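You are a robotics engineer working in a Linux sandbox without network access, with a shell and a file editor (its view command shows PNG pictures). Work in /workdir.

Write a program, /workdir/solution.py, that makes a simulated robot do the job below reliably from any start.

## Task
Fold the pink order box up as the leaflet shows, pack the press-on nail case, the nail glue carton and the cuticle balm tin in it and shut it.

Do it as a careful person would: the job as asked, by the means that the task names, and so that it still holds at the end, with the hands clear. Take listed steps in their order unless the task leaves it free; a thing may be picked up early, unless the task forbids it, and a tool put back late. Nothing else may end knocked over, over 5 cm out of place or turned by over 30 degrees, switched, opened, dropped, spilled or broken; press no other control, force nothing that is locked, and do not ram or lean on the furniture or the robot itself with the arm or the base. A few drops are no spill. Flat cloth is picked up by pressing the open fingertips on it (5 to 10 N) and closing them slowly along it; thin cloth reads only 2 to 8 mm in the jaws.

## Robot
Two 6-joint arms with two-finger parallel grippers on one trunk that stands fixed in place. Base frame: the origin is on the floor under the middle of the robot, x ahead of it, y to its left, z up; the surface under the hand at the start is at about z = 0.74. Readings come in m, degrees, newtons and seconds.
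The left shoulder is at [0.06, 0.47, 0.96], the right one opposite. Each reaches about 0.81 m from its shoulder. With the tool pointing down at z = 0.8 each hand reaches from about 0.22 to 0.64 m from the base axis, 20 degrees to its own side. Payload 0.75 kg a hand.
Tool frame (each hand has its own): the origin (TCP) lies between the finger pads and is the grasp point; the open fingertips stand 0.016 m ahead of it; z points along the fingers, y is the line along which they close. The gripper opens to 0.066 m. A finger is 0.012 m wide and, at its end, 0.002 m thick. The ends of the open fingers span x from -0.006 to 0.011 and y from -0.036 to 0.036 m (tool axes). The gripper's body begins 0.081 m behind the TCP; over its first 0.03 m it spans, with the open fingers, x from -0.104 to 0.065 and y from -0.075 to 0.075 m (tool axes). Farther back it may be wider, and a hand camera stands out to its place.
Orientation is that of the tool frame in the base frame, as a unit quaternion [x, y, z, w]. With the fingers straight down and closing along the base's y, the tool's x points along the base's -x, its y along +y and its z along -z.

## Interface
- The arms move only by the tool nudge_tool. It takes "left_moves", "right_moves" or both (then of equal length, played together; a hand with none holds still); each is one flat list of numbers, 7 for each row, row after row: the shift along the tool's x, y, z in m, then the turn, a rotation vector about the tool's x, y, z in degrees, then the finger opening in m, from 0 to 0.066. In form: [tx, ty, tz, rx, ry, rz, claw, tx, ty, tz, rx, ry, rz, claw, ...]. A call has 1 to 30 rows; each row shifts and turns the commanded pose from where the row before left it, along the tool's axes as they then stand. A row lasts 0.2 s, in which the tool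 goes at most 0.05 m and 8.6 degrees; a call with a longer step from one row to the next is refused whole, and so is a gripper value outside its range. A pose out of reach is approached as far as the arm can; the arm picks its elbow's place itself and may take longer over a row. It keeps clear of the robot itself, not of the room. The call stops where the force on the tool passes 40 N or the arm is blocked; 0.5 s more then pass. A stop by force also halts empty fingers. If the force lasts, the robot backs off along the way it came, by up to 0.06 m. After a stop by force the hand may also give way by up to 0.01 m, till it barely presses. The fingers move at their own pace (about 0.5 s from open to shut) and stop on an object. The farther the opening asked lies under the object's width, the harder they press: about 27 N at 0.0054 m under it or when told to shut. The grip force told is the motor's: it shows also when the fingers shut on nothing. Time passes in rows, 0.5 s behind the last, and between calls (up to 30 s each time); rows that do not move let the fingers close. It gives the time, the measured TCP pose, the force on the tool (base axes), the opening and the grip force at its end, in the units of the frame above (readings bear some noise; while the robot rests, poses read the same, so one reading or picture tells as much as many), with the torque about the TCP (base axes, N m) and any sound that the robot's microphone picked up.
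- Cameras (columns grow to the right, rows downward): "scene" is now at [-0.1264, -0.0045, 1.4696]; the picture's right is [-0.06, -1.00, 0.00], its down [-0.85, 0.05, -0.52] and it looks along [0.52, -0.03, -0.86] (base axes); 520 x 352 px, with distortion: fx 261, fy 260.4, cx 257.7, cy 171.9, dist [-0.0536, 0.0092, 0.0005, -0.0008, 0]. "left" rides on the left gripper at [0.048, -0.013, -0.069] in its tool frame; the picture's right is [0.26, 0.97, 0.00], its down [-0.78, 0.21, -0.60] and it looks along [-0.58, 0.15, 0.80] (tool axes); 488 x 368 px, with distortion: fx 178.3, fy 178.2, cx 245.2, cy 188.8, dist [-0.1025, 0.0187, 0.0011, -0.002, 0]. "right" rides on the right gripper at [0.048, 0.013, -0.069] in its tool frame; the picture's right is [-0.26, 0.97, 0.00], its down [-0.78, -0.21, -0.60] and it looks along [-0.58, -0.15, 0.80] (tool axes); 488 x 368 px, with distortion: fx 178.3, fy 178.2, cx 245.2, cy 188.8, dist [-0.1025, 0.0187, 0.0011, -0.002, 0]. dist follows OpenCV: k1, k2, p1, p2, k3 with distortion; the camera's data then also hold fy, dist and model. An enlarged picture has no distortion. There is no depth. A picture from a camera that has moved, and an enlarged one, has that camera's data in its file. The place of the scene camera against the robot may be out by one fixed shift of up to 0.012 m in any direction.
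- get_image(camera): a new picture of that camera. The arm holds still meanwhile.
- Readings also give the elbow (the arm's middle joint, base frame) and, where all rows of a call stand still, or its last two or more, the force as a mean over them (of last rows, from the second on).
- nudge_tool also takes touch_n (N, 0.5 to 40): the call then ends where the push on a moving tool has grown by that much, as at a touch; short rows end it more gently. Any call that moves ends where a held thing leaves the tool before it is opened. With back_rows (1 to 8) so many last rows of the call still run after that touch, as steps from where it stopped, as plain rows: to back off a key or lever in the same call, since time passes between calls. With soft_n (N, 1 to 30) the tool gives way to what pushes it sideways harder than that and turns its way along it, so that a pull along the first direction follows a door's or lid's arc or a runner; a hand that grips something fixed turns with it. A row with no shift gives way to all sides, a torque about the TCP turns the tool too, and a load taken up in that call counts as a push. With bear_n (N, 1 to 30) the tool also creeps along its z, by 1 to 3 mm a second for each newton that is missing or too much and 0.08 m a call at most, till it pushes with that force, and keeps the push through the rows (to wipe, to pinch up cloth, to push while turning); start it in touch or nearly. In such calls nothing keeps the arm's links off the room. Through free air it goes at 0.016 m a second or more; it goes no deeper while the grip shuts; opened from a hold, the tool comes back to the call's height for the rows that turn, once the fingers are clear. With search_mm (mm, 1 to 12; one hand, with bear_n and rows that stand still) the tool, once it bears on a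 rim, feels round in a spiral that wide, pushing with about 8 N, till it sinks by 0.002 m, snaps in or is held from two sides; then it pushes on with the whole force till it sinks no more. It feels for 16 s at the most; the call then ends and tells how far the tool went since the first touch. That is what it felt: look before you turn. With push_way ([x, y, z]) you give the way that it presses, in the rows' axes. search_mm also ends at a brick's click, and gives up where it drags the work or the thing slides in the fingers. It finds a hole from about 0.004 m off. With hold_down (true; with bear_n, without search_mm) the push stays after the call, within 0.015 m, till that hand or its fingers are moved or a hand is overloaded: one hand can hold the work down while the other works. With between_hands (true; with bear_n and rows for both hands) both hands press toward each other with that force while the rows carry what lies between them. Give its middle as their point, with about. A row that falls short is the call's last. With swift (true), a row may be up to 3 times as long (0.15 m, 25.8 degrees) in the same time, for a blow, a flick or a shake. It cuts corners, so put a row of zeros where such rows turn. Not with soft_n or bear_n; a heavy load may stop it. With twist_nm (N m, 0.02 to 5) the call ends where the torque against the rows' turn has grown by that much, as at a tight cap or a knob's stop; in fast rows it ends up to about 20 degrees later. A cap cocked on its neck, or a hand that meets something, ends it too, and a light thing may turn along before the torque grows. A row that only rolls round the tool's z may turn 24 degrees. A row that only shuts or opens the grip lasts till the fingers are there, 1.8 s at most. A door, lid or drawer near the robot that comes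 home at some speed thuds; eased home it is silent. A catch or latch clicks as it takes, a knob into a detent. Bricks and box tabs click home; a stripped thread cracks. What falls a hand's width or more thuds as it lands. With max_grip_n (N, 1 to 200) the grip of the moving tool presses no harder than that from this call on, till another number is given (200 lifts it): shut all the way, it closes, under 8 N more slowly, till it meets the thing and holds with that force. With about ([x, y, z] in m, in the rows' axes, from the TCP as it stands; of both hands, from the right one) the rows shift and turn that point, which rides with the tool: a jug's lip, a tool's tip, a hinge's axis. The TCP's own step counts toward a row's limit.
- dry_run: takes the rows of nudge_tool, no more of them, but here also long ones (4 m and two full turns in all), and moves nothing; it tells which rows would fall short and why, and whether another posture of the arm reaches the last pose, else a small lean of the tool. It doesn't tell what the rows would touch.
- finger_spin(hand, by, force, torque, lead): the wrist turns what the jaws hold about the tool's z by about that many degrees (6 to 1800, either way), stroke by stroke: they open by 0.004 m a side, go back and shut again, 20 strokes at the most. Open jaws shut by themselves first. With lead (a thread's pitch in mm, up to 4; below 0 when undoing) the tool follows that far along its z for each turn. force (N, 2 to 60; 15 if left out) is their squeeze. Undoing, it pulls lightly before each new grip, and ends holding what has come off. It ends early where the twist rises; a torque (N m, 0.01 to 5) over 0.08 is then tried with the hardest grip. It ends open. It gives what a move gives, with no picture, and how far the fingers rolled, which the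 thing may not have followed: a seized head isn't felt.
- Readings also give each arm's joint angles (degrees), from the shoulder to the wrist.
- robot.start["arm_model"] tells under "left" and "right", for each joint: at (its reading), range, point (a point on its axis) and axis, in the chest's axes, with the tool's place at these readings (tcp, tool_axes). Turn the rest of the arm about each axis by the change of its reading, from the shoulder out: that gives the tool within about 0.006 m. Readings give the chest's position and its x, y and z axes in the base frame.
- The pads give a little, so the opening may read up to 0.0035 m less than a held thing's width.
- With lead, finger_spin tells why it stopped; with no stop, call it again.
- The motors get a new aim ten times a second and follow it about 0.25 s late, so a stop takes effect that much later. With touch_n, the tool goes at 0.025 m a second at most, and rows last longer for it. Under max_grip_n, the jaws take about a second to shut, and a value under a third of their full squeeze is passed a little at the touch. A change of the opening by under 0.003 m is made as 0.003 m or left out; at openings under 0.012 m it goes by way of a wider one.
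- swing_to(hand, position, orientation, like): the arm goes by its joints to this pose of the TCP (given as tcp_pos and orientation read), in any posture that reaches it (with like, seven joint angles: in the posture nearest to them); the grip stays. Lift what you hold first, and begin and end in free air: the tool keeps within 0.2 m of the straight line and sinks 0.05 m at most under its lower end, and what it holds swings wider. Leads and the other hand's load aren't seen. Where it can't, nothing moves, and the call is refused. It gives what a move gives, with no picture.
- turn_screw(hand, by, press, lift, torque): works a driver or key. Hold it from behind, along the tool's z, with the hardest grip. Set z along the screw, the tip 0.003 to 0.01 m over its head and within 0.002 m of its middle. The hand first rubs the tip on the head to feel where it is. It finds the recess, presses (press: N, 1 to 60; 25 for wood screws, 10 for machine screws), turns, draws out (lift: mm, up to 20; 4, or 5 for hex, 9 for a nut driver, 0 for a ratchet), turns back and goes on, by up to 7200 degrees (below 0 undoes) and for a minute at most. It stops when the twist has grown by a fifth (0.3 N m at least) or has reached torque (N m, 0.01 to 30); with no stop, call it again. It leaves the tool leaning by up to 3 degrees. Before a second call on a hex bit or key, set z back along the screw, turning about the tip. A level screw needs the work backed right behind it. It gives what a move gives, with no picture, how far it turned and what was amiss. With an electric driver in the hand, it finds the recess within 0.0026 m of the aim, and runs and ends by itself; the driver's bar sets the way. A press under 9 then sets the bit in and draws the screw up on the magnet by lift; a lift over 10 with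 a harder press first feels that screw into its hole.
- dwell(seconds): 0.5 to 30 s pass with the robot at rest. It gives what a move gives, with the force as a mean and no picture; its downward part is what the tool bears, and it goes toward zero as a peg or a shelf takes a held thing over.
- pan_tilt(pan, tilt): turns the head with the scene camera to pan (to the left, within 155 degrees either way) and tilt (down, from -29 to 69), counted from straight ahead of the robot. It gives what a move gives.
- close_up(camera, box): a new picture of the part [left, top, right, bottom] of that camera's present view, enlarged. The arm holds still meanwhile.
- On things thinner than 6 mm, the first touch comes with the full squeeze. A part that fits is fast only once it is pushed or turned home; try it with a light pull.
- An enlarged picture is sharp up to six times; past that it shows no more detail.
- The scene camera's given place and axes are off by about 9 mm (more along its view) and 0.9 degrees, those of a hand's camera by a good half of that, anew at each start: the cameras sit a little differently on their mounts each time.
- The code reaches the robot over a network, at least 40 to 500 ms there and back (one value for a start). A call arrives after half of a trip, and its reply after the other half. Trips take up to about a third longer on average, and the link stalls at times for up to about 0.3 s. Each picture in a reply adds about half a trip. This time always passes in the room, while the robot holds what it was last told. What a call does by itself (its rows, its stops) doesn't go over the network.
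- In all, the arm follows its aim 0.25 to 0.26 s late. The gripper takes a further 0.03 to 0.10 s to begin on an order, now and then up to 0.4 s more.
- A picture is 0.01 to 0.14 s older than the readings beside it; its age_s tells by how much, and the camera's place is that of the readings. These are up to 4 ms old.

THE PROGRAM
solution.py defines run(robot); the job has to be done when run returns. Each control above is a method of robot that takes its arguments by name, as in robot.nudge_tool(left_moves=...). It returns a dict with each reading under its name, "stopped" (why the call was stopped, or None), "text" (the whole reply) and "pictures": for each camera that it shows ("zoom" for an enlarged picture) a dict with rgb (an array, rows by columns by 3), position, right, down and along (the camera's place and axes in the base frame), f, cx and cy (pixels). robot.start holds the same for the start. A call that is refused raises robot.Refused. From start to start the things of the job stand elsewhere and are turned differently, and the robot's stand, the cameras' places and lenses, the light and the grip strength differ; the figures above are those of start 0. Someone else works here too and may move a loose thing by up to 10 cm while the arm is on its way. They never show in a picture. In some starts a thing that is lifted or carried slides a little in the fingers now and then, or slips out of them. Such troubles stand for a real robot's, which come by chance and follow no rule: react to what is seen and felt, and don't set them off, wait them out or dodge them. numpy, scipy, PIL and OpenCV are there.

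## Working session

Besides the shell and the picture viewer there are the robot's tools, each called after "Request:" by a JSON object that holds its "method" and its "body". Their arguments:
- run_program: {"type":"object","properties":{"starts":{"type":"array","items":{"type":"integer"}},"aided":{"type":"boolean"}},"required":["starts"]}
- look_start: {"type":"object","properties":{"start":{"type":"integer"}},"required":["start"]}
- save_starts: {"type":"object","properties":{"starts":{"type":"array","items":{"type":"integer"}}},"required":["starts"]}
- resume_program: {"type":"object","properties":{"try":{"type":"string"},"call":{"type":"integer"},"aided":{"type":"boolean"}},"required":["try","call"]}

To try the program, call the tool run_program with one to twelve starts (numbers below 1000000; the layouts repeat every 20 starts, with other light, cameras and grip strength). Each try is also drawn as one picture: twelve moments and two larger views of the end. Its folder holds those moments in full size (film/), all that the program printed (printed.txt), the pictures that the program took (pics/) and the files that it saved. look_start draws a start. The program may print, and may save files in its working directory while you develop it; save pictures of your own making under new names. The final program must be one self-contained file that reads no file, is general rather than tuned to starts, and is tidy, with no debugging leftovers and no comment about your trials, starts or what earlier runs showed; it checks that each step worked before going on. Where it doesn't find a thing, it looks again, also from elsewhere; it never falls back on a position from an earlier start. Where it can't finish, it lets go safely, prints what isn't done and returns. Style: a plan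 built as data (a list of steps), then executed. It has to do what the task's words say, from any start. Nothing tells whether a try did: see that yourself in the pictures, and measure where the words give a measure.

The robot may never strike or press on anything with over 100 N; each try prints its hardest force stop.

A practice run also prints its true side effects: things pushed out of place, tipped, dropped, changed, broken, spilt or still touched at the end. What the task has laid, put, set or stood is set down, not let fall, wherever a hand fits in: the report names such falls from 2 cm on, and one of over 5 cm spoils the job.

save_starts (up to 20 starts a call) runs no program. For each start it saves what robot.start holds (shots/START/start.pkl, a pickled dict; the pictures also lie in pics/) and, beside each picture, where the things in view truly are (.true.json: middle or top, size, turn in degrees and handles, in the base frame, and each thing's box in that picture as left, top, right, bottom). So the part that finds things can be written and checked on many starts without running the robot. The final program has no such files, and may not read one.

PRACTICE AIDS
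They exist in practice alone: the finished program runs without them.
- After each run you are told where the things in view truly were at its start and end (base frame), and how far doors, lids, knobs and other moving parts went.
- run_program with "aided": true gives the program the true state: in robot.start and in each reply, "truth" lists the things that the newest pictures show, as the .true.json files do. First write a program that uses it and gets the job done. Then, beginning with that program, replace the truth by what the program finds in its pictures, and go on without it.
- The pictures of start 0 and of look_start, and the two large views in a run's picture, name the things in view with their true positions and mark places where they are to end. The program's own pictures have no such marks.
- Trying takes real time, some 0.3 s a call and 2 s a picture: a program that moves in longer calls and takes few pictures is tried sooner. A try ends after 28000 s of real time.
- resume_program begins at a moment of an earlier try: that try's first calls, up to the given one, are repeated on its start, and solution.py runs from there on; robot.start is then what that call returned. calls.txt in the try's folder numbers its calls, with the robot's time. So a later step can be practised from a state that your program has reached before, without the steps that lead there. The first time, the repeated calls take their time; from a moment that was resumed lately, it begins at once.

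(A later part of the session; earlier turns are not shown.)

Request:
{"method": "run_program", "body": {"starts": [92,93,94,95,96,111], "aided": false}}

```text
start 92: the program ran to its end; ended at 2364 s after 950 calls; force stops 0; side effects: none; picture: runs/138_start92/film.png
truly, at the start (base frame, m): pink order box middle [0.305, -0.146, 0.741], turned -146.0 degrees; press-on nail case middle [0.525, -0.031, 0.756], turned -139.0 degrees; pink order box inside top [0.306, -0.148, 0.743], turned -146.0 degrees; nail glue carton middle [0.472, 0.03, 0.756], turned -139.0 degrees; cuticle balm tin middle [0.423, 0.086, 0.756], turned -139.0 degrees; pink order box left front ear middle [0.339, -0.011, 0.741], turned to -0.0 degrees (shut 90.0, open 0.0); order board middle [0.472, 0.03, 0.744], turned -139.0 degrees; pink order box inner wall middle [0.224, -0.028, 0.741], turned to 0.0 degrees (shut 90.0, open 0.0); pink order box wall top middle [0.239, -0.05, 0.741], turned to -0.0 degrees (shut 90.0, open 0.0); pink order box left side middle [0.392, -0.087, 0.741], turned to -0.0 degrees (shut 90.0, open 0.0); pink order box front wall middle [0.254, -0.072, 0.741], turned to -0.0 degrees (shut 90.0, open 0.0); pink order box back wall middle [0.356, -0.221, 0.741], turned to -0.0 degrees (shut 90.0, open 0.0); pink order box lid middle [0.404, -0.291, 0.741], turned to -0.0 degrees (shut 90.0, open 0.0); pink order box right back ear middle [0.269, -0.28, 0.741], turned to 0.0 degrees (shut 90.0, open 0.0); pink order box right lid wing middle [0.328, -0.347, 0.741], turned to 0.0 degrees (shut 90.0, open 0.0); pink order box left back ear middle [0.442, -0.161, 0.741], turned to 0.0 degrees (shut 90.0, open 0.0)
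truly, at the end (base frame, m): pink order box middle [0.349, -0.108, 0.741], turned -158.0 degrees; press-on nail case middle [0.378, -0.098, 0.751], turned 112.0 degrees; pink order box inside top [0.349, -0.11, 0.743], turned -158.0 degrees; nail glue carton middle [0.331, -0.137, 0.751], turned 23.0 degrees; pink order box right back ear middle [0.322, -0.188, 0.765], turned to 89.4 degrees (shut 90.0, open 0.0); pink order box back wall middle [0.374, -0.171, 0.765], turned to 87.3 degrees (shut 90.0, open 0.0); pink order box right lid wing middle [0.279, -0.142, 0.77], turned to 88.9 degrees (shut 90.0, open 0.0); pink order box right side middle [0.273, -0.139, 0.765], turned to 90.5 degrees (shut 90.0, open 0.0); pink order box lid middle [0.351, -0.115, 0.787], turned to 93.6 degrees (shut 90.0, open 0.0); pink order box left back ear middle [0.423, -0.146, 0.765], turned to 89.4 degrees (shut 90.0, open 0.0); order box leaflet middle [0.643, -0.444, 0.873], turned -129.0 degrees; pink order box wall top middle [0.324, -0.049, 0.789], turned to 89.2 degrees (shut 90.0, open 0.0); pink order box left lid wing middle [0.422, -0.083, 0.77], turned to 88.2 degrees (shut 90.0, open 0.0); pink order box lid flap middle [0.328, -0.057, 0.767], turned to 86.0 degrees (shut 90.0, open 0.0); pink order box inner wall middle [0.326, -0.053, 0.765], turned to 89.9 degrees (shut 90.0, open 0.0); pink order box left side middle [0.424, -0.077, 0.765], turned to 90.3 degrees (shut 90.0, open 0.0)
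truly, parts that move: pink order box left front ear turns from 90 (shut) to 0 (open) degrees: -0 at the start, -36.8 to 157.4 on the way, 89.6 at the end; pink order box inner wall turns from 90 (shut) to 0 (open) degrees: 0 at the start, 0 to 108.2 on the way, 89.9 at the end; pink order box wall top turns from 90 (shut) to 0 (open) degrees: -0 at the start, -0.2 to 98 on the way, 89.2 at the end; pink order box left side turns from 90 (shut) to 0 (open) degrees: -0 at the start, -0 to 148.7 on the way, 90.3 at the end; pink order box front wall turns from 90 (shut) to 0 (open) degrees: -0 at the start, -1 to 91.3 on the way, 89.4 at the end; pink order box back wall turns from 90 (shut) to 0 (open) degrees: -0 at the start, -0.5 to 87.3 on the way, 87.3 at the end; pink order box lid turns from 90 (shut) to 0 (open) degrees: -0 at the start, -0 to 93.7 on the way, 93.6 at the end; pink order box right back ear turns from 90 (shut) to 0 (open) degrees: 0 at the start, -54.4 to 157.8 on the way, 89.4 at the end
Done: stand both sides up.
Done: turn the four ears in.
Done: raise the front wall and lock the inner wall.
Done: raise the back wall and the lid.
Done: fold the lid's wings in.
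Done: fold the lid's flap in.
Done: pack the three articles.
Done: shut the lid.

start 93: the program ran to its end; ended at 2259 s after 1011 calls; force stops 0; side effects: none; picture: runs/138_start93/film.png
truly, at the start (base frame, m): pink order box middle [0.325, -0.153, 0.741], turned -168.0 degrees; press-on nail case middle [0.505, -0.002, 0.756], turned -143.0 degrees; pink order box inside top [0.326, -0.155, 0.743], turned -168.0 degrees; nail glue carton middle [0.458, 0.062, 0.756], turned -143.0 degrees; cuticle balm tin middle [0.413, 0.122, 0.756], turned -143.0 degrees; pink order box left back ear middle [0.447, -0.219, 0.741], turned to 0.0 degrees (shut 90.0, open 0.0); pink order box back wall middle [0.344, -0.241, 0.741], turned to -0.0 degrees (shut 90.0, open 0.0); pink order box left lid wing middle [0.455, -0.308, 0.741], turned to 0.0 degrees (shut 90.0, open 0.0); pink order box left side middle [0.428, -0.131, 0.741], turned to -0.0 degrees (shut 90.0, open 0.0); pink order box lid middle [0.362, -0.325, 0.741], turned to -0.0 degrees (shut 90.0, open 0.0); pink order box right back ear middle [0.241, -0.263, 0.741], turned to 0.0 degrees (shut 90.0, open 0.0); pink order box lid flap middle [0.378, -0.403, 0.741], turned to 0.0 degrees (shut 90.0, open 0.0); pink order box inner wall middle [0.296, -0.013, 0.741], turned to 0.0 degrees (shut 90.0, open 0.0); pink order box right lid wing middle [0.27, -0.347, 0.741], turned to 0.0 degrees (shut 90.0, open 0.0); order board middle [0.458, 0.062, 0.744], turned -143.0 degrees; pink order box left front ear middle [0.409, -0.041, 0.741], turned to -0.0 degrees (shut 90.0, open 0.0)
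truly, at the end (base frame, m): pink order box middle [0.32, -0.113, 0.741], turned -168.0 degrees; press-on nail case middle [0.353, -0.109, 0.751], turned 104.0 degrees; pink order box inside top [0.321, -0.115, 0.743], turned -168.0 degrees; pink order box right back ear middle [0.28, -0.186, 0.765], turned to 89.4 degrees (shut 90.0, open 0.0); pink order box back wall middle [0.334, -0.179, 0.765], turned to 87.3 degrees (shut 90.0, open 0.0); pink order box left back ear middle [0.387, -0.164, 0.765], turned to 89.4 degrees (shut 90.0, open 0.0); pink order box lid middle [0.322, -0.12, 0.787], turned to 93.6 degrees (shut 90.0, open 0.0); pink order box right lid wing middle [0.245, -0.133, 0.77], turned to 88.1 degrees (shut 90.0, open 0.0); pink order box right side middle [0.241, -0.13, 0.765], turned to 90.8 degrees (shut 90.0, open 0.0); order box leaflet middle [0.618, -0.45, 0.873], turned -148.0 degrees; pink order box left lid wing middle [0.397, -0.101, 0.77], turned to 87.9 degrees (shut 90.0, open 0.0); pink order box left side middle [0.4, -0.096, 0.765], turned to 90.1 degrees (shut 90.0, open 0.0); pink order box wall top middle [0.307, -0.051, 0.789], turned to 90.4 degrees (shut 90.0, open 0.0); pink order box lid flap middle [0.309, -0.059, 0.767], turned to 85.1 degrees (shut 90.0, open 0.0); pink order box right front ear middle [0.256, -0.062, 0.765], turned to 89.6 degrees (shut 90.0, open 0.0); pink order box inner wall middle [0.308, -0.054, 0.765], turned to 89.6 degrees (shut 90.0, open 0.0)
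truly, parts that move: pink order box left back ear turns from 90 (shut) to 0 (open) degrees: 0 at the start, -33 to 157.2 on the way, 89.4 at the end; pink order box back wall turns from 90 (shut) to 0 (open) degrees: -0 at the start, -2.1 to 87.3 on the way, 87.3 at the end; pink order box left lid wing turns from 90 (shut) to 0 (open) degrees: 0 at the start, -0.1 to 150.9 on the way, 87.9 at the end; pink order box left side turns from 90 (shut) to 0 (open) degrees: -0 at the start, -0 to 147.8 on the way, 90.1 at the end; pink order box lid turns from 90 (shut) to 0 (open) degrees: -0 at the start, -0.1 to 93.8 on the way, 93.6 at the end; pink order box right back ear turns from 90 (shut) to 0 (open) degrees: 0 at the start, -56.3 to 158 on the way, 89.4 at the end; pink order box lid flap turns from 90 (shut) to 0 (open) degrees: 0 at the start, -17.2 to 113.1 on the way, 85.1 at the end; pink order box inner wall turns from 90 (shut) to 0 (open) degrees: 0 at the start, 0 to 109.5 on the way, 89.6 at the end
Done: stand both sides up.
Done: turn the four ears in.
Done: raise the front wall and lock the inner wall.
Done: raise the back wall and the lid.
Done: fold the lid's wings in.
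Done: fold the lid's flap in.
Done: pack the three articles.
Done: shut the lid.

start 94: the program ran to its end; ended at 2554 s after 1038 calls; force stops 0; side effects: none; picture: runs/138_start94/film.png
truly, at the start (base frame, m): pink order box middle [0.326, -0.141, 0.741], turned -127.0 degrees; press-on nail case middle [0.519, 0.002, 0.756], turned -127.0 degrees; pink order box inside top [0.327, -0.142, 0.743], turned -127.0 degrees; nail glue carton middle [0.455, 0.049, 0.756], turned -127.0 degrees; cuticle balm tin middle [0.395, 0.094, 0.756], turned -127.0 degrees; order board middle [0.455, 0.049, 0.744], turned -127.0 degrees; pink order box left front ear middle [0.315, -0.001, 0.741], turned to -0.0 degrees (shut 90.0, open 0.0); pink order box back wall middle [0.398, -0.195, 0.741], turned to -0.0 degrees (shut 90.0, open 0.0); pink order box right back ear middle [0.335, -0.278, 0.741], turned to 0.0 degrees (shut 90.0, open 0.0); pink order box left side middle [0.389, -0.056, 0.741], turned to -0.0 degrees (shut 90.0, open 0.0); pink order box right side middle [0.263, -0.225, 0.741], turned to -0.0 degrees (shut 90.0, open 0.0); pink order box lid middle [0.466, -0.246, 0.741], turned to -0.0 degrees (shut 90.0, open 0.0); pink order box right lid wing middle [0.412, -0.323, 0.741], turned to 0.0 degrees (shut 90.0, open 0.0); pink order box left back ear middle [0.461, -0.11, 0.741], turned to 0.0 degrees (shut 90.0, open 0.0); pink order box front wall middle [0.254, -0.086, 0.741], turned to -0.0 degrees (shut 90.0, open 0.0); pink order box left lid wing middle [0.525, -0.172, 0.741], turned to 0.0 degrees (shut 90.0, open 0.0)
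truly, at the end (base frame, m): pink order box middle [0.353, -0.104, 0.741], turned -155.0 degrees; pink order box inside top [0.354, -0.106, 0.743], turned -155.0 degrees; nail glue carton middle [0.334, -0.139, 0.751], turned 24.0 degrees; cuticle balm tin middle [0.32, -0.103, 0.751], turned -169.0 degrees; pink order box right back ear middle [0.33, -0.184, 0.764], turned to 89.5 degrees (shut 90.0, open 0.0); pink order box back wall middle [0.381, -0.166, 0.765], turned to 87.4 degrees (shut 90.0, open 0.0); pink order box right lid wing middle [0.284, -0.141, 0.769], turned to 88.7 degrees (shut 90.0, open 0.0); pink order box right side middle [0.279, -0.138, 0.765], turned to 91.1 degrees (shut 90.0, open 0.0); pink order box lid middle [0.356, -0.11, 0.787], turned to 94.3 degrees (shut 90.0, open 0.0); pink order box left back ear middle [0.429, -0.139, 0.765], turned to 89.4 degrees (shut 90.0, open 0.0); order box leaflet middle [0.649, -0.425, 0.873], turned -134.0 degrees; pink order box right front ear middle [0.279, -0.068, 0.764], turned to 89.6 degrees (shut 90.0, open 0.0); pink order box wall top middle [0.326, -0.046, 0.789], turned to 88.7 degrees (shut 90.0, open 0.0); pink order box lid flap middle [0.33, -0.054, 0.766], turned to 85.4 degrees (shut 90.0, open 0.0); pink order box left lid wing middle [0.425, -0.076, 0.769], turned to 88.5 degrees (shut 90.0, open 0.0); pink order box inner wall middle [0.328, -0.05, 0.765], turned to 90.4 degrees (shut 90.0, open 0.0)
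truly, parts that move: pink order box left front ear turns from 90 (shut) to 0 (open) degrees: -0 at the start, -53.9 to 157.1 on the way, 89.6 at the end; pink order box back wall turns from 90 (shut) to 0 (open) degrees: -0 at the start, -0.5 to 87.4 on the way, 87.4 at the end; pink order box right back ear turns from 90 (shut) to 0 (open) degrees: 0 at the start, -64.9 to 157.6 on the way, 89.5 at the end; pink order box left side turns from 90 (shut) to 0 (open) degrees: -0 at the start, -0 to 153.2 on the way, 90.4 at the end; pink order box right side turns from 90 (shut) to 0 (open) degrees: -0 at the start, -0 to 156.4 on the way, 91.1 at the end; pink order box lid turns from 90 (shut) to 0 (open) degrees: -0 at the start, -0 to 94.4 on the way, 94.3 at the end; pink order box right lid wing turns from 90 (shut) to 0 (open) degrees: 0 at the start, -0.4 to 151.4 on the way, 88.7 at the end; pink order box left back ear turns from 90 (shut) to 0 (open) degrees: 0 at the start, -53.9 to 154.8 on the way, 89.4 at the end
Done: stand both sides up.
Done: turn the four ears in.
Done: raise the front wall and lock the inner wall.
Done: raise the back wall and the lid.
Done: fold the lid's wings in.
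Done: fold the lid's flap in.
Trouble with the cuticle balm tin: it slipped out of the left hand.
Done: pack the three articles.
Done: shut the lid.

start 95: the program ran to its end; ended at 2452 s after 997 calls; force stops 0; side effects: none; picture: runs/138_start95/film.png
truly, at the start (base frame, m): pink order box middle [0.325, -0.121, 0.741], turned -137.0 degrees; press-on nail case middle [0.537, -0.026, 0.756], turned -131.0 degrees; pink order box inside top [0.326, -0.122, 0.743], turned -137.0 degrees; nail glue carton middle [0.476, 0.026, 0.756], turned -131.0 degrees; cuticle balm tin middle [0.419, 0.075, 0.756], turned -131.0 degrees; pink order box left front ear middle [0.338, 0.019, 0.741], turned to -0.0 degrees (shut 90.0, open 0.0); pink order box left side middle [0.401, -0.049, 0.741], turned to -0.0 degrees (shut 90.0, open 0.0); order board middle [0.476, 0.026, 0.744], turned -131.0 degrees; pink order box wall top middle [0.245, -0.035, 0.741], turned to -0.0 degrees (shut 90.0, open 0.0); pink order box inner wall middle [0.226, -0.016, 0.741], turned to 0.0 degrees (shut 90.0, open 0.0); pink order box front wall middle [0.263, -0.055, 0.741], turned to -0.0 degrees (shut 90.0, open 0.0); pink order box back wall middle [0.387, -0.186, 0.741], turned to -0.0 degrees (shut 90.0, open 0.0); pink order box right back ear middle [0.31, -0.258, 0.741], turned to 0.0 degrees (shut 90.0, open 0.0); pink order box right lid wing middle [0.378, -0.315, 0.741], turned to 0.0 degrees (shut 90.0, open 0.0); pink order box lid middle [0.445, -0.248, 0.741], turned to -0.0 degrees (shut 90.0, open 0.0); pink order box right side middle [0.248, -0.193, 0.741], turned to -0.0 degrees (shut 90.0, open 0.0)
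truly, at the end (base frame, m): pink order box middle [0.347, -0.1, 0.741], turned -154.0 degrees; press-on nail case middle [0.377, -0.089, 0.751], turned 115.0 degrees; pink order box inside top [0.348, -0.101, 0.743], turned -154.0 degrees; nail glue carton middle [0.329, -0.132, 0.751], turned 27.0 degrees; cuticle balm tin middle [0.309, -0.095, 0.752], turned -43.0 degrees; pink order box back wall middle [0.377, -0.161, 0.765], turned to 87.3 degrees (shut 90.0, open 0.0); pink order box right lid wing middle [0.279, -0.138, 0.771], turned to 88.7 degrees (shut 90.0, open 0.0); pink order box right side middle [0.274, -0.136, 0.765], turned to 91.0 degrees (shut 90.0, open 0.0); pink order box lid middle [0.35, -0.106, 0.788], turned to 93.0 degrees (shut 90.0, open 0.0); pink order box left back ear middle [0.424, -0.133, 0.765], turned to 89.4 degrees (shut 90.0, open 0.0); order box leaflet middle [0.64, -0.43, 0.873], turned -146.0 degrees; pink order box right front ear middle [0.272, -0.066, 0.765], turned to 89.6 degrees (shut 90.0, open 0.0); pink order box wall top middle [0.319, -0.043, 0.789], turned to 84.8 degrees (shut 90.0, open 0.0); pink order box lid flap middle [0.323, -0.05, 0.769], turned to 86.6 degrees (shut 90.0, open 0.0); pink order box left lid wing middle [0.418, -0.07, 0.771], turned to 88.5 degrees (shut 90.0, open 0.0); pink order box inner wall middle [0.321, -0.046, 0.766], turned to 94.3 degrees (shut 90.0, open 0.0)
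truly, parts that move: pink order box left front ear turns from 90 (shut) to 0 (open) degrees: -0 at the start, -52.2 to 156.1 on the way, 89.6 at the end; pink order box left side turns from 90 (shut) to 0 (open) degrees: -0 at the start, -0 to 152.6 on the way, 90.3 at the end; pink order box wall top turns from 90 (shut) to 0 (open) degrees: -0 at the start, -0.2 to 98.2 on the way, 84.8 at the end; pink order box inner wall turns from 90 (shut) to 0 (open) degrees: 0 at the start, 0 to 109.5 on the way, 94.3 at the end; pink order box front wall turns from 90 (shut) to 0 (open) degrees: -0 at the start, -1 to 91.4 on the way, 89.4 at the end; pink order box back wall turns from 90 (shut) to 0 (open) degrees: -0 at the start, -2.9 to 87.3 on the way, 87.3 at the end; pink order box right back ear turns from 90 (shut) to 0 (open) degrees: 0 at the start, -53.6 to 158 on the way, 89.5 at the end; pink order box right lid wing turns from 90 (shut) to 0 (open) degrees: 0 at the start, 0 to 150.1 on the way, 88.7 at the end
Done: stand both sides up.
Trouble with the left front ear: a move was stopped: out of reach.
Done: turn the four ears in.
Done: raise the front wall and lock the inner wall.
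Done: raise the back wall and the lid.
Done: fold the lid's wings in.
Done: fold the lid's flap in.
Done: pack the three articles.
Done: shut the lid.

start 96: the program ran to its end; ended at 2460 s after 1066 calls; force stops 0; side effects: none; picture: runs/138_start96/film.png
truly, at the start (base frame, m): pink order box middle [0.344, -0.135, 0.741], turned -140.0 degrees; press-on nail case middle [0.496, -0.008, 0.756], turned -136.0 degrees; pink order box inside top [0.346, -0.137, 0.743], turned -140.0 degrees; nail glue carton middle [0.44, 0.049, 0.756], turned -136.0 degrees; cuticle balm tin middle [0.388, 0.103, 0.756], turned -136.0 degrees; pink order box left front ear middle [0.364, 0.003, 0.741], turned to -0.0 degrees (shut 90.0, open 0.0); order board middle [0.44, 0.049, 0.744], turned -136.0 degrees; pink order box inner wall middle [0.251, -0.026, 0.741], turned to 0.0 degrees (shut 90.0, open 0.0); pink order box wall top middle [0.268, -0.046, 0.741], turned to -0.0 degrees (shut 90.0, open 0.0); pink order box right side middle [0.264, -0.204, 0.741], turned to -0.0 degrees (shut 90.0, open 0.0); pink order box front wall middle [0.286, -0.067, 0.741], turned to -0.0 degrees (shut 90.0, open 0.0); pink order box back wall middle [0.403, -0.204, 0.741], turned to -0.0 degrees (shut 90.0, open 0.0); pink order box right back ear middle [0.323, -0.272, 0.741], turned to 0.0 degrees (shut 90.0, open 0.0); pink order box right front ear middle [0.205, -0.133, 0.741], turned to -0.0 degrees (shut 90.0, open 0.0); pink order box left side middle [0.424, -0.067, 0.741], turned to -0.0 degrees (shut 90.0, open 0.0); pink order box left back ear middle [0.482, -0.135, 0.741], turned to 0.0 degrees (shut 90.0, open 0.0)
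truly, at the end (base frame, m): pink order box middle [0.346, -0.129, 0.741], turned -156.0 degrees; press-on nail case middle [0.376, -0.116, 0.751], turned 115.0 degrees; pink order box inside top [0.346, -0.131, 0.743], turned -156.0 degrees; nail glue carton middle [0.33, -0.158, 0.751], turned 24.0 degrees; cuticle balm tin middle [0.311, -0.125, 0.752], turned -22.0 degrees; pink order box right back ear middle [0.321, -0.209, 0.764], turned to 89.5 degrees (shut 90.0, open 0.0); pink order box back wall middle [0.373, -0.191, 0.765], turned to 87.3 degrees (shut 90.0, open 0.0); pink order box right lid wing middle [0.277, -0.164, 0.77], turned to 88.6 degrees (shut 90.0, open 0.0); pink order box right side middle [0.272, -0.162, 0.765], turned to 91.5 degrees (shut 90.0, open 0.0); pink order box lid middle [0.349, -0.136, 0.788], turned to 93.5 degrees (shut 90.0, open 0.0); order box leaflet middle [0.605, -0.45, 0.873], turned -135.0 degrees; pink order box left back ear middle [0.421, -0.166, 0.764], turned to 89.5 degrees (shut 90.0, open 0.0); pink order box right front ear middle [0.273, -0.092, 0.764], turned to 89.6 degrees (shut 90.0, open 0.0); pink order box wall top middle [0.32, -0.071, 0.788], turned to 94.8 degrees (shut 90.0, open 0.0); pink order box left lid wing middle [0.419, -0.102, 0.77], turned to 88.5 degrees (shut 90.0, open 0.0); pink order box lid flap middle [0.324, -0.078, 0.768], turned to 84.8 degrees (shut 90.0, open 0.0)
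truly, parts that move: pink order box left front ear turns from 90 (shut) to 0 (open) degrees: -0 at the start, -67.1 to 156.8 on the way, 89.6 at the end; pink order box inner wall turns from 90 (shut) to 0 (open) degrees: 0 at the start, 0 to 108.3 on the way, 85.6 at the end; pink order box wall top turns from 90 (shut) to 0 (open) degrees: -0 at the start, -0.3 to 99.6 on the way, 94.8 at the end; pink order box right side turns from 90 (shut) to 0 (open) degrees: -0 at the start, -0 to 153.4 on the way, 91.5 at the end; pink order box front wall turns from 90 (shut) to 0 (open) degrees: -0 at the start, -0.7 to 91.4 on the way, 89.5 at the end; pink order box back wall turns from 90 (shut) to 0 (open) degrees: -0 at the start, -2.7 to 87.3 on the way, 87.3 at the end; pink order box right back ear turns from 90 (shut) to 0 (open) degrees: 0 at the start, -55 to 157.8 on the way, 89.5 at the end; pink order box right front ear turns from 90 (shut) to 0 (open) degrees: -0 at the start, -55 to 156.7 on the way, 89.6 at the end
Done: stand both sides up.
Trouble with the left front ear: a move was stopped: out of reach.
Trouble with letting go: a move was stopped: out of reach.
Done: turn the four ears in.
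Done: raise the front wall and lock the inner wall.
Done: raise the back wall and the lid.
Done: fold the lid's wings in.
Done: fold the lid's flap in.
Done: pack the three articles.
Done: shut the lid.

start 111: the program ran to its end; ended at 2316 s after 932 calls; force stops 0; side effects: none; picture: runs/138_start111/film.png
truly, at the start (base frame, m): pink order box middle [0.386, -0.123, 0.741], turned -130.0 degrees; press-on nail case middle [0.59, -0.03, 0.756], turned -141.0 degrees; pink order box inside top [0.387, -0.124, 0.743], turned -130.0 degrees; nail glue carton middle [0.54, 0.032, 0.756], turned -141.0 degrees; cuticle balm tin middle [0.492, 0.09, 0.756], turned -141.0 degrees; pink order box left front ear middle [0.383, 0.017, 0.741], turned to -0.0 degrees (shut 90.0, open 0.0); pink order box right side middle [0.318, -0.203, 0.741], turned to -0.0 degrees (shut 90.0, open 0.0); pink order box right back ear middle [0.386, -0.261, 0.741], turned to 0.0 degrees (shut 90.0, open 0.0); pink order box back wall middle [0.454, -0.181, 0.741], turned to -0.0 degrees (shut 90.0, open 0.0); pink order box inner wall middle [0.276, -0.03, 0.741], turned to 0.0 degrees (shut 90.0, open 0.0); pink order box wall top middle [0.296, -0.047, 0.741], turned to -0.0 degrees (shut 90.0, open 0.0); pink order box front wall middle [0.317, -0.064, 0.741], turned to -0.0 degrees (shut 90.0, open 0.0); pink order box right front ear middle [0.247, -0.143, 0.741], turned to -0.0 degrees (shut 90.0, open 0.0); pink order box right lid wing middle [0.46, -0.31, 0.741], turned to 0.0 degrees (shut 90.0, open 0.0); pink order box left side middle [0.454, -0.042, 0.741], turned to -0.0 degrees (shut 90.0, open 0.0); pink order box lid middle [0.519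, -0.236, 0.741], turned to -0.0 degrees (shut 90.0, open 0.0)
truly, at the end (base frame, m): pink order box middle [0.359, -0.094, 0.741], turned -174.0 degrees; press-on nail case middle [0.391, -0.096, 0.751], turned 97.0 degrees; pink order box inside top [0.359, -0.096, 0.743], turned -174.0 degrees; nail glue carton middle [0.334, -0.118, 0.751], turned 7.0 degrees; pink order box right back ear middle [0.311, -0.163, 0.765], turned to 89.4 degrees (shut 90.0, open 0.0); pink order box back wall middle [0.366, -0.162, 0.765], turned to 87.4 degrees (shut 90.0, open 0.0); pink order box left back ear middle [0.42, -0.152, 0.765], turned to 89.4 degrees (shut 90.0, open 0.0); pink order box right lid wing middle [0.282, -0.107, 0.769], turned to 88.4 degrees (shut 90.0, open 0.0); pink order box lid middle [0.359, -0.101, 0.787], turned to 94.4 degrees (shut 90.0, open 0.0); pink order box right side middle [0.278, -0.103, 0.765], turned to 90.4 degrees (shut 90.0, open 0.0); order box leaflet middle [0.662, -0.423, 0.873], turned -148.0 degrees; pink order box left lid wing middle [0.436, -0.091, 0.769], turned to 88.7 degrees (shut 90.0, open 0.0); pink order box left side middle [0.44, -0.086, 0.765], turned to 90.0 degrees (shut 90.0, open 0.0); pink order box wall top middle [0.352, -0.031, 0.788], turned to 94.8 degrees (shut 90.0, open 0.0); pink order box right front ear middle [0.3, -0.037, 0.765], turned to 89.6 degrees (shut 90.0, open 0.0); pink order box lid flap middle [0.353, -0.039, 0.766], turned to 84.9 degrees (shut 90.0, open 0.0)
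truly, parts that move: pink order box left front ear turns from 90 (shut) to 0 (open) degrees: -0 at the start, -48.8 to 157.1 on the way, 89.6 at the end; pink order box right side turns from 90 (shut) to 0 (open) degrees: -0 at the start, -0 to 148.6 on the way, 90.4 at the end; pink order box right back ear turns from 90 (shut) to 0 (open) degrees: 0 at the start, -36.7 to 157.5 on the way, 89.4 at the end; pink order box back wall turns from 90 (shut) to 0 (open) degrees: -0 at the start, -0.5 to 87.4 on the way, 87.4 at the end; pink order box inner wall turns from 90 (shut) to 0 (open) degrees: 0 at the start, 0 to 99.1 on the way, 84.6 at the end; pink order box wall top turns from 90 (shut) to 0 (open) degrees: -0 at the start, -0.2 to 98.1 on the way, 94.8 at the end; pink order box front wall turns from 90 (shut) to 0 (open) degrees: -0 at the start, -2.3 to 91.4 on the way, 89.4 at the end; pink order box right front ear turns from 90 (shut) to 0 (open) degrees: -0 at the start, -36.7 to 157.1 on the way, 89.6 at the end
Done: stand both sides up.
Done: turn the four ears in.
Done: raise the front wall and lock the inner wall.
Done: raise the back wall and the lid.
Done: fold the lid's wings in.
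Done: fold the lid's flap in.
Done: pack the three articles.
Done: shut the lid.
```

```bash
cd /workdir && cat fin.py; python3 fin.py 138
```

```text
"""fin.py RUN: last view in which all three articles show, and last view of each try"""
import sys,glob,numpy as np
from PIL import Image, ImageDraw
ims=[]
def packed(f):
    a=np.asarray(Image.open(f).convert('RGB')).astype(float)[30:-30,60:-60]; r,g,b=np.moveaxis(a,2,0); m=np.maximum(a.mean(2),35)
    return (((g+b)/2-r)/m>0.6).sum()>500 and ((.3*r+.7*g-b)/m>0.8).sum()>500
for d in sorted(glob.glob(f'/workdir/runs/{sys.argv[1]}*')):
    fs=sorted(glob.glob(d+'/pics/*zoom.png'),key=lambda f:int(f.split('/')[-1].split('_')[0]))
    pair=Image.new('RGB',(390,528))
    for j,f in enumerate((next((f for f in fs[::-1] if packed(f)),fs[-2]),fs[-1])): pair.paste(Image.open(f).convert('RGB').resize((390,264)),(0,264*j))
    ImageDraw.Draw(pair).text((3,3),d.split('/')[-1],fill=(255,255,0)); ims.append(pair)
cols=min(len(ims),5) if len(ims)!=6 else 3; out=Image.new('RGB',(390*cols,528*((len(ims)+cols-1)//cols)))
for i,m in enumerate(ims): out.paste(m,(390*(i%cols),528*(i//cols)))
out.save('/workdir/v/m.png')
```

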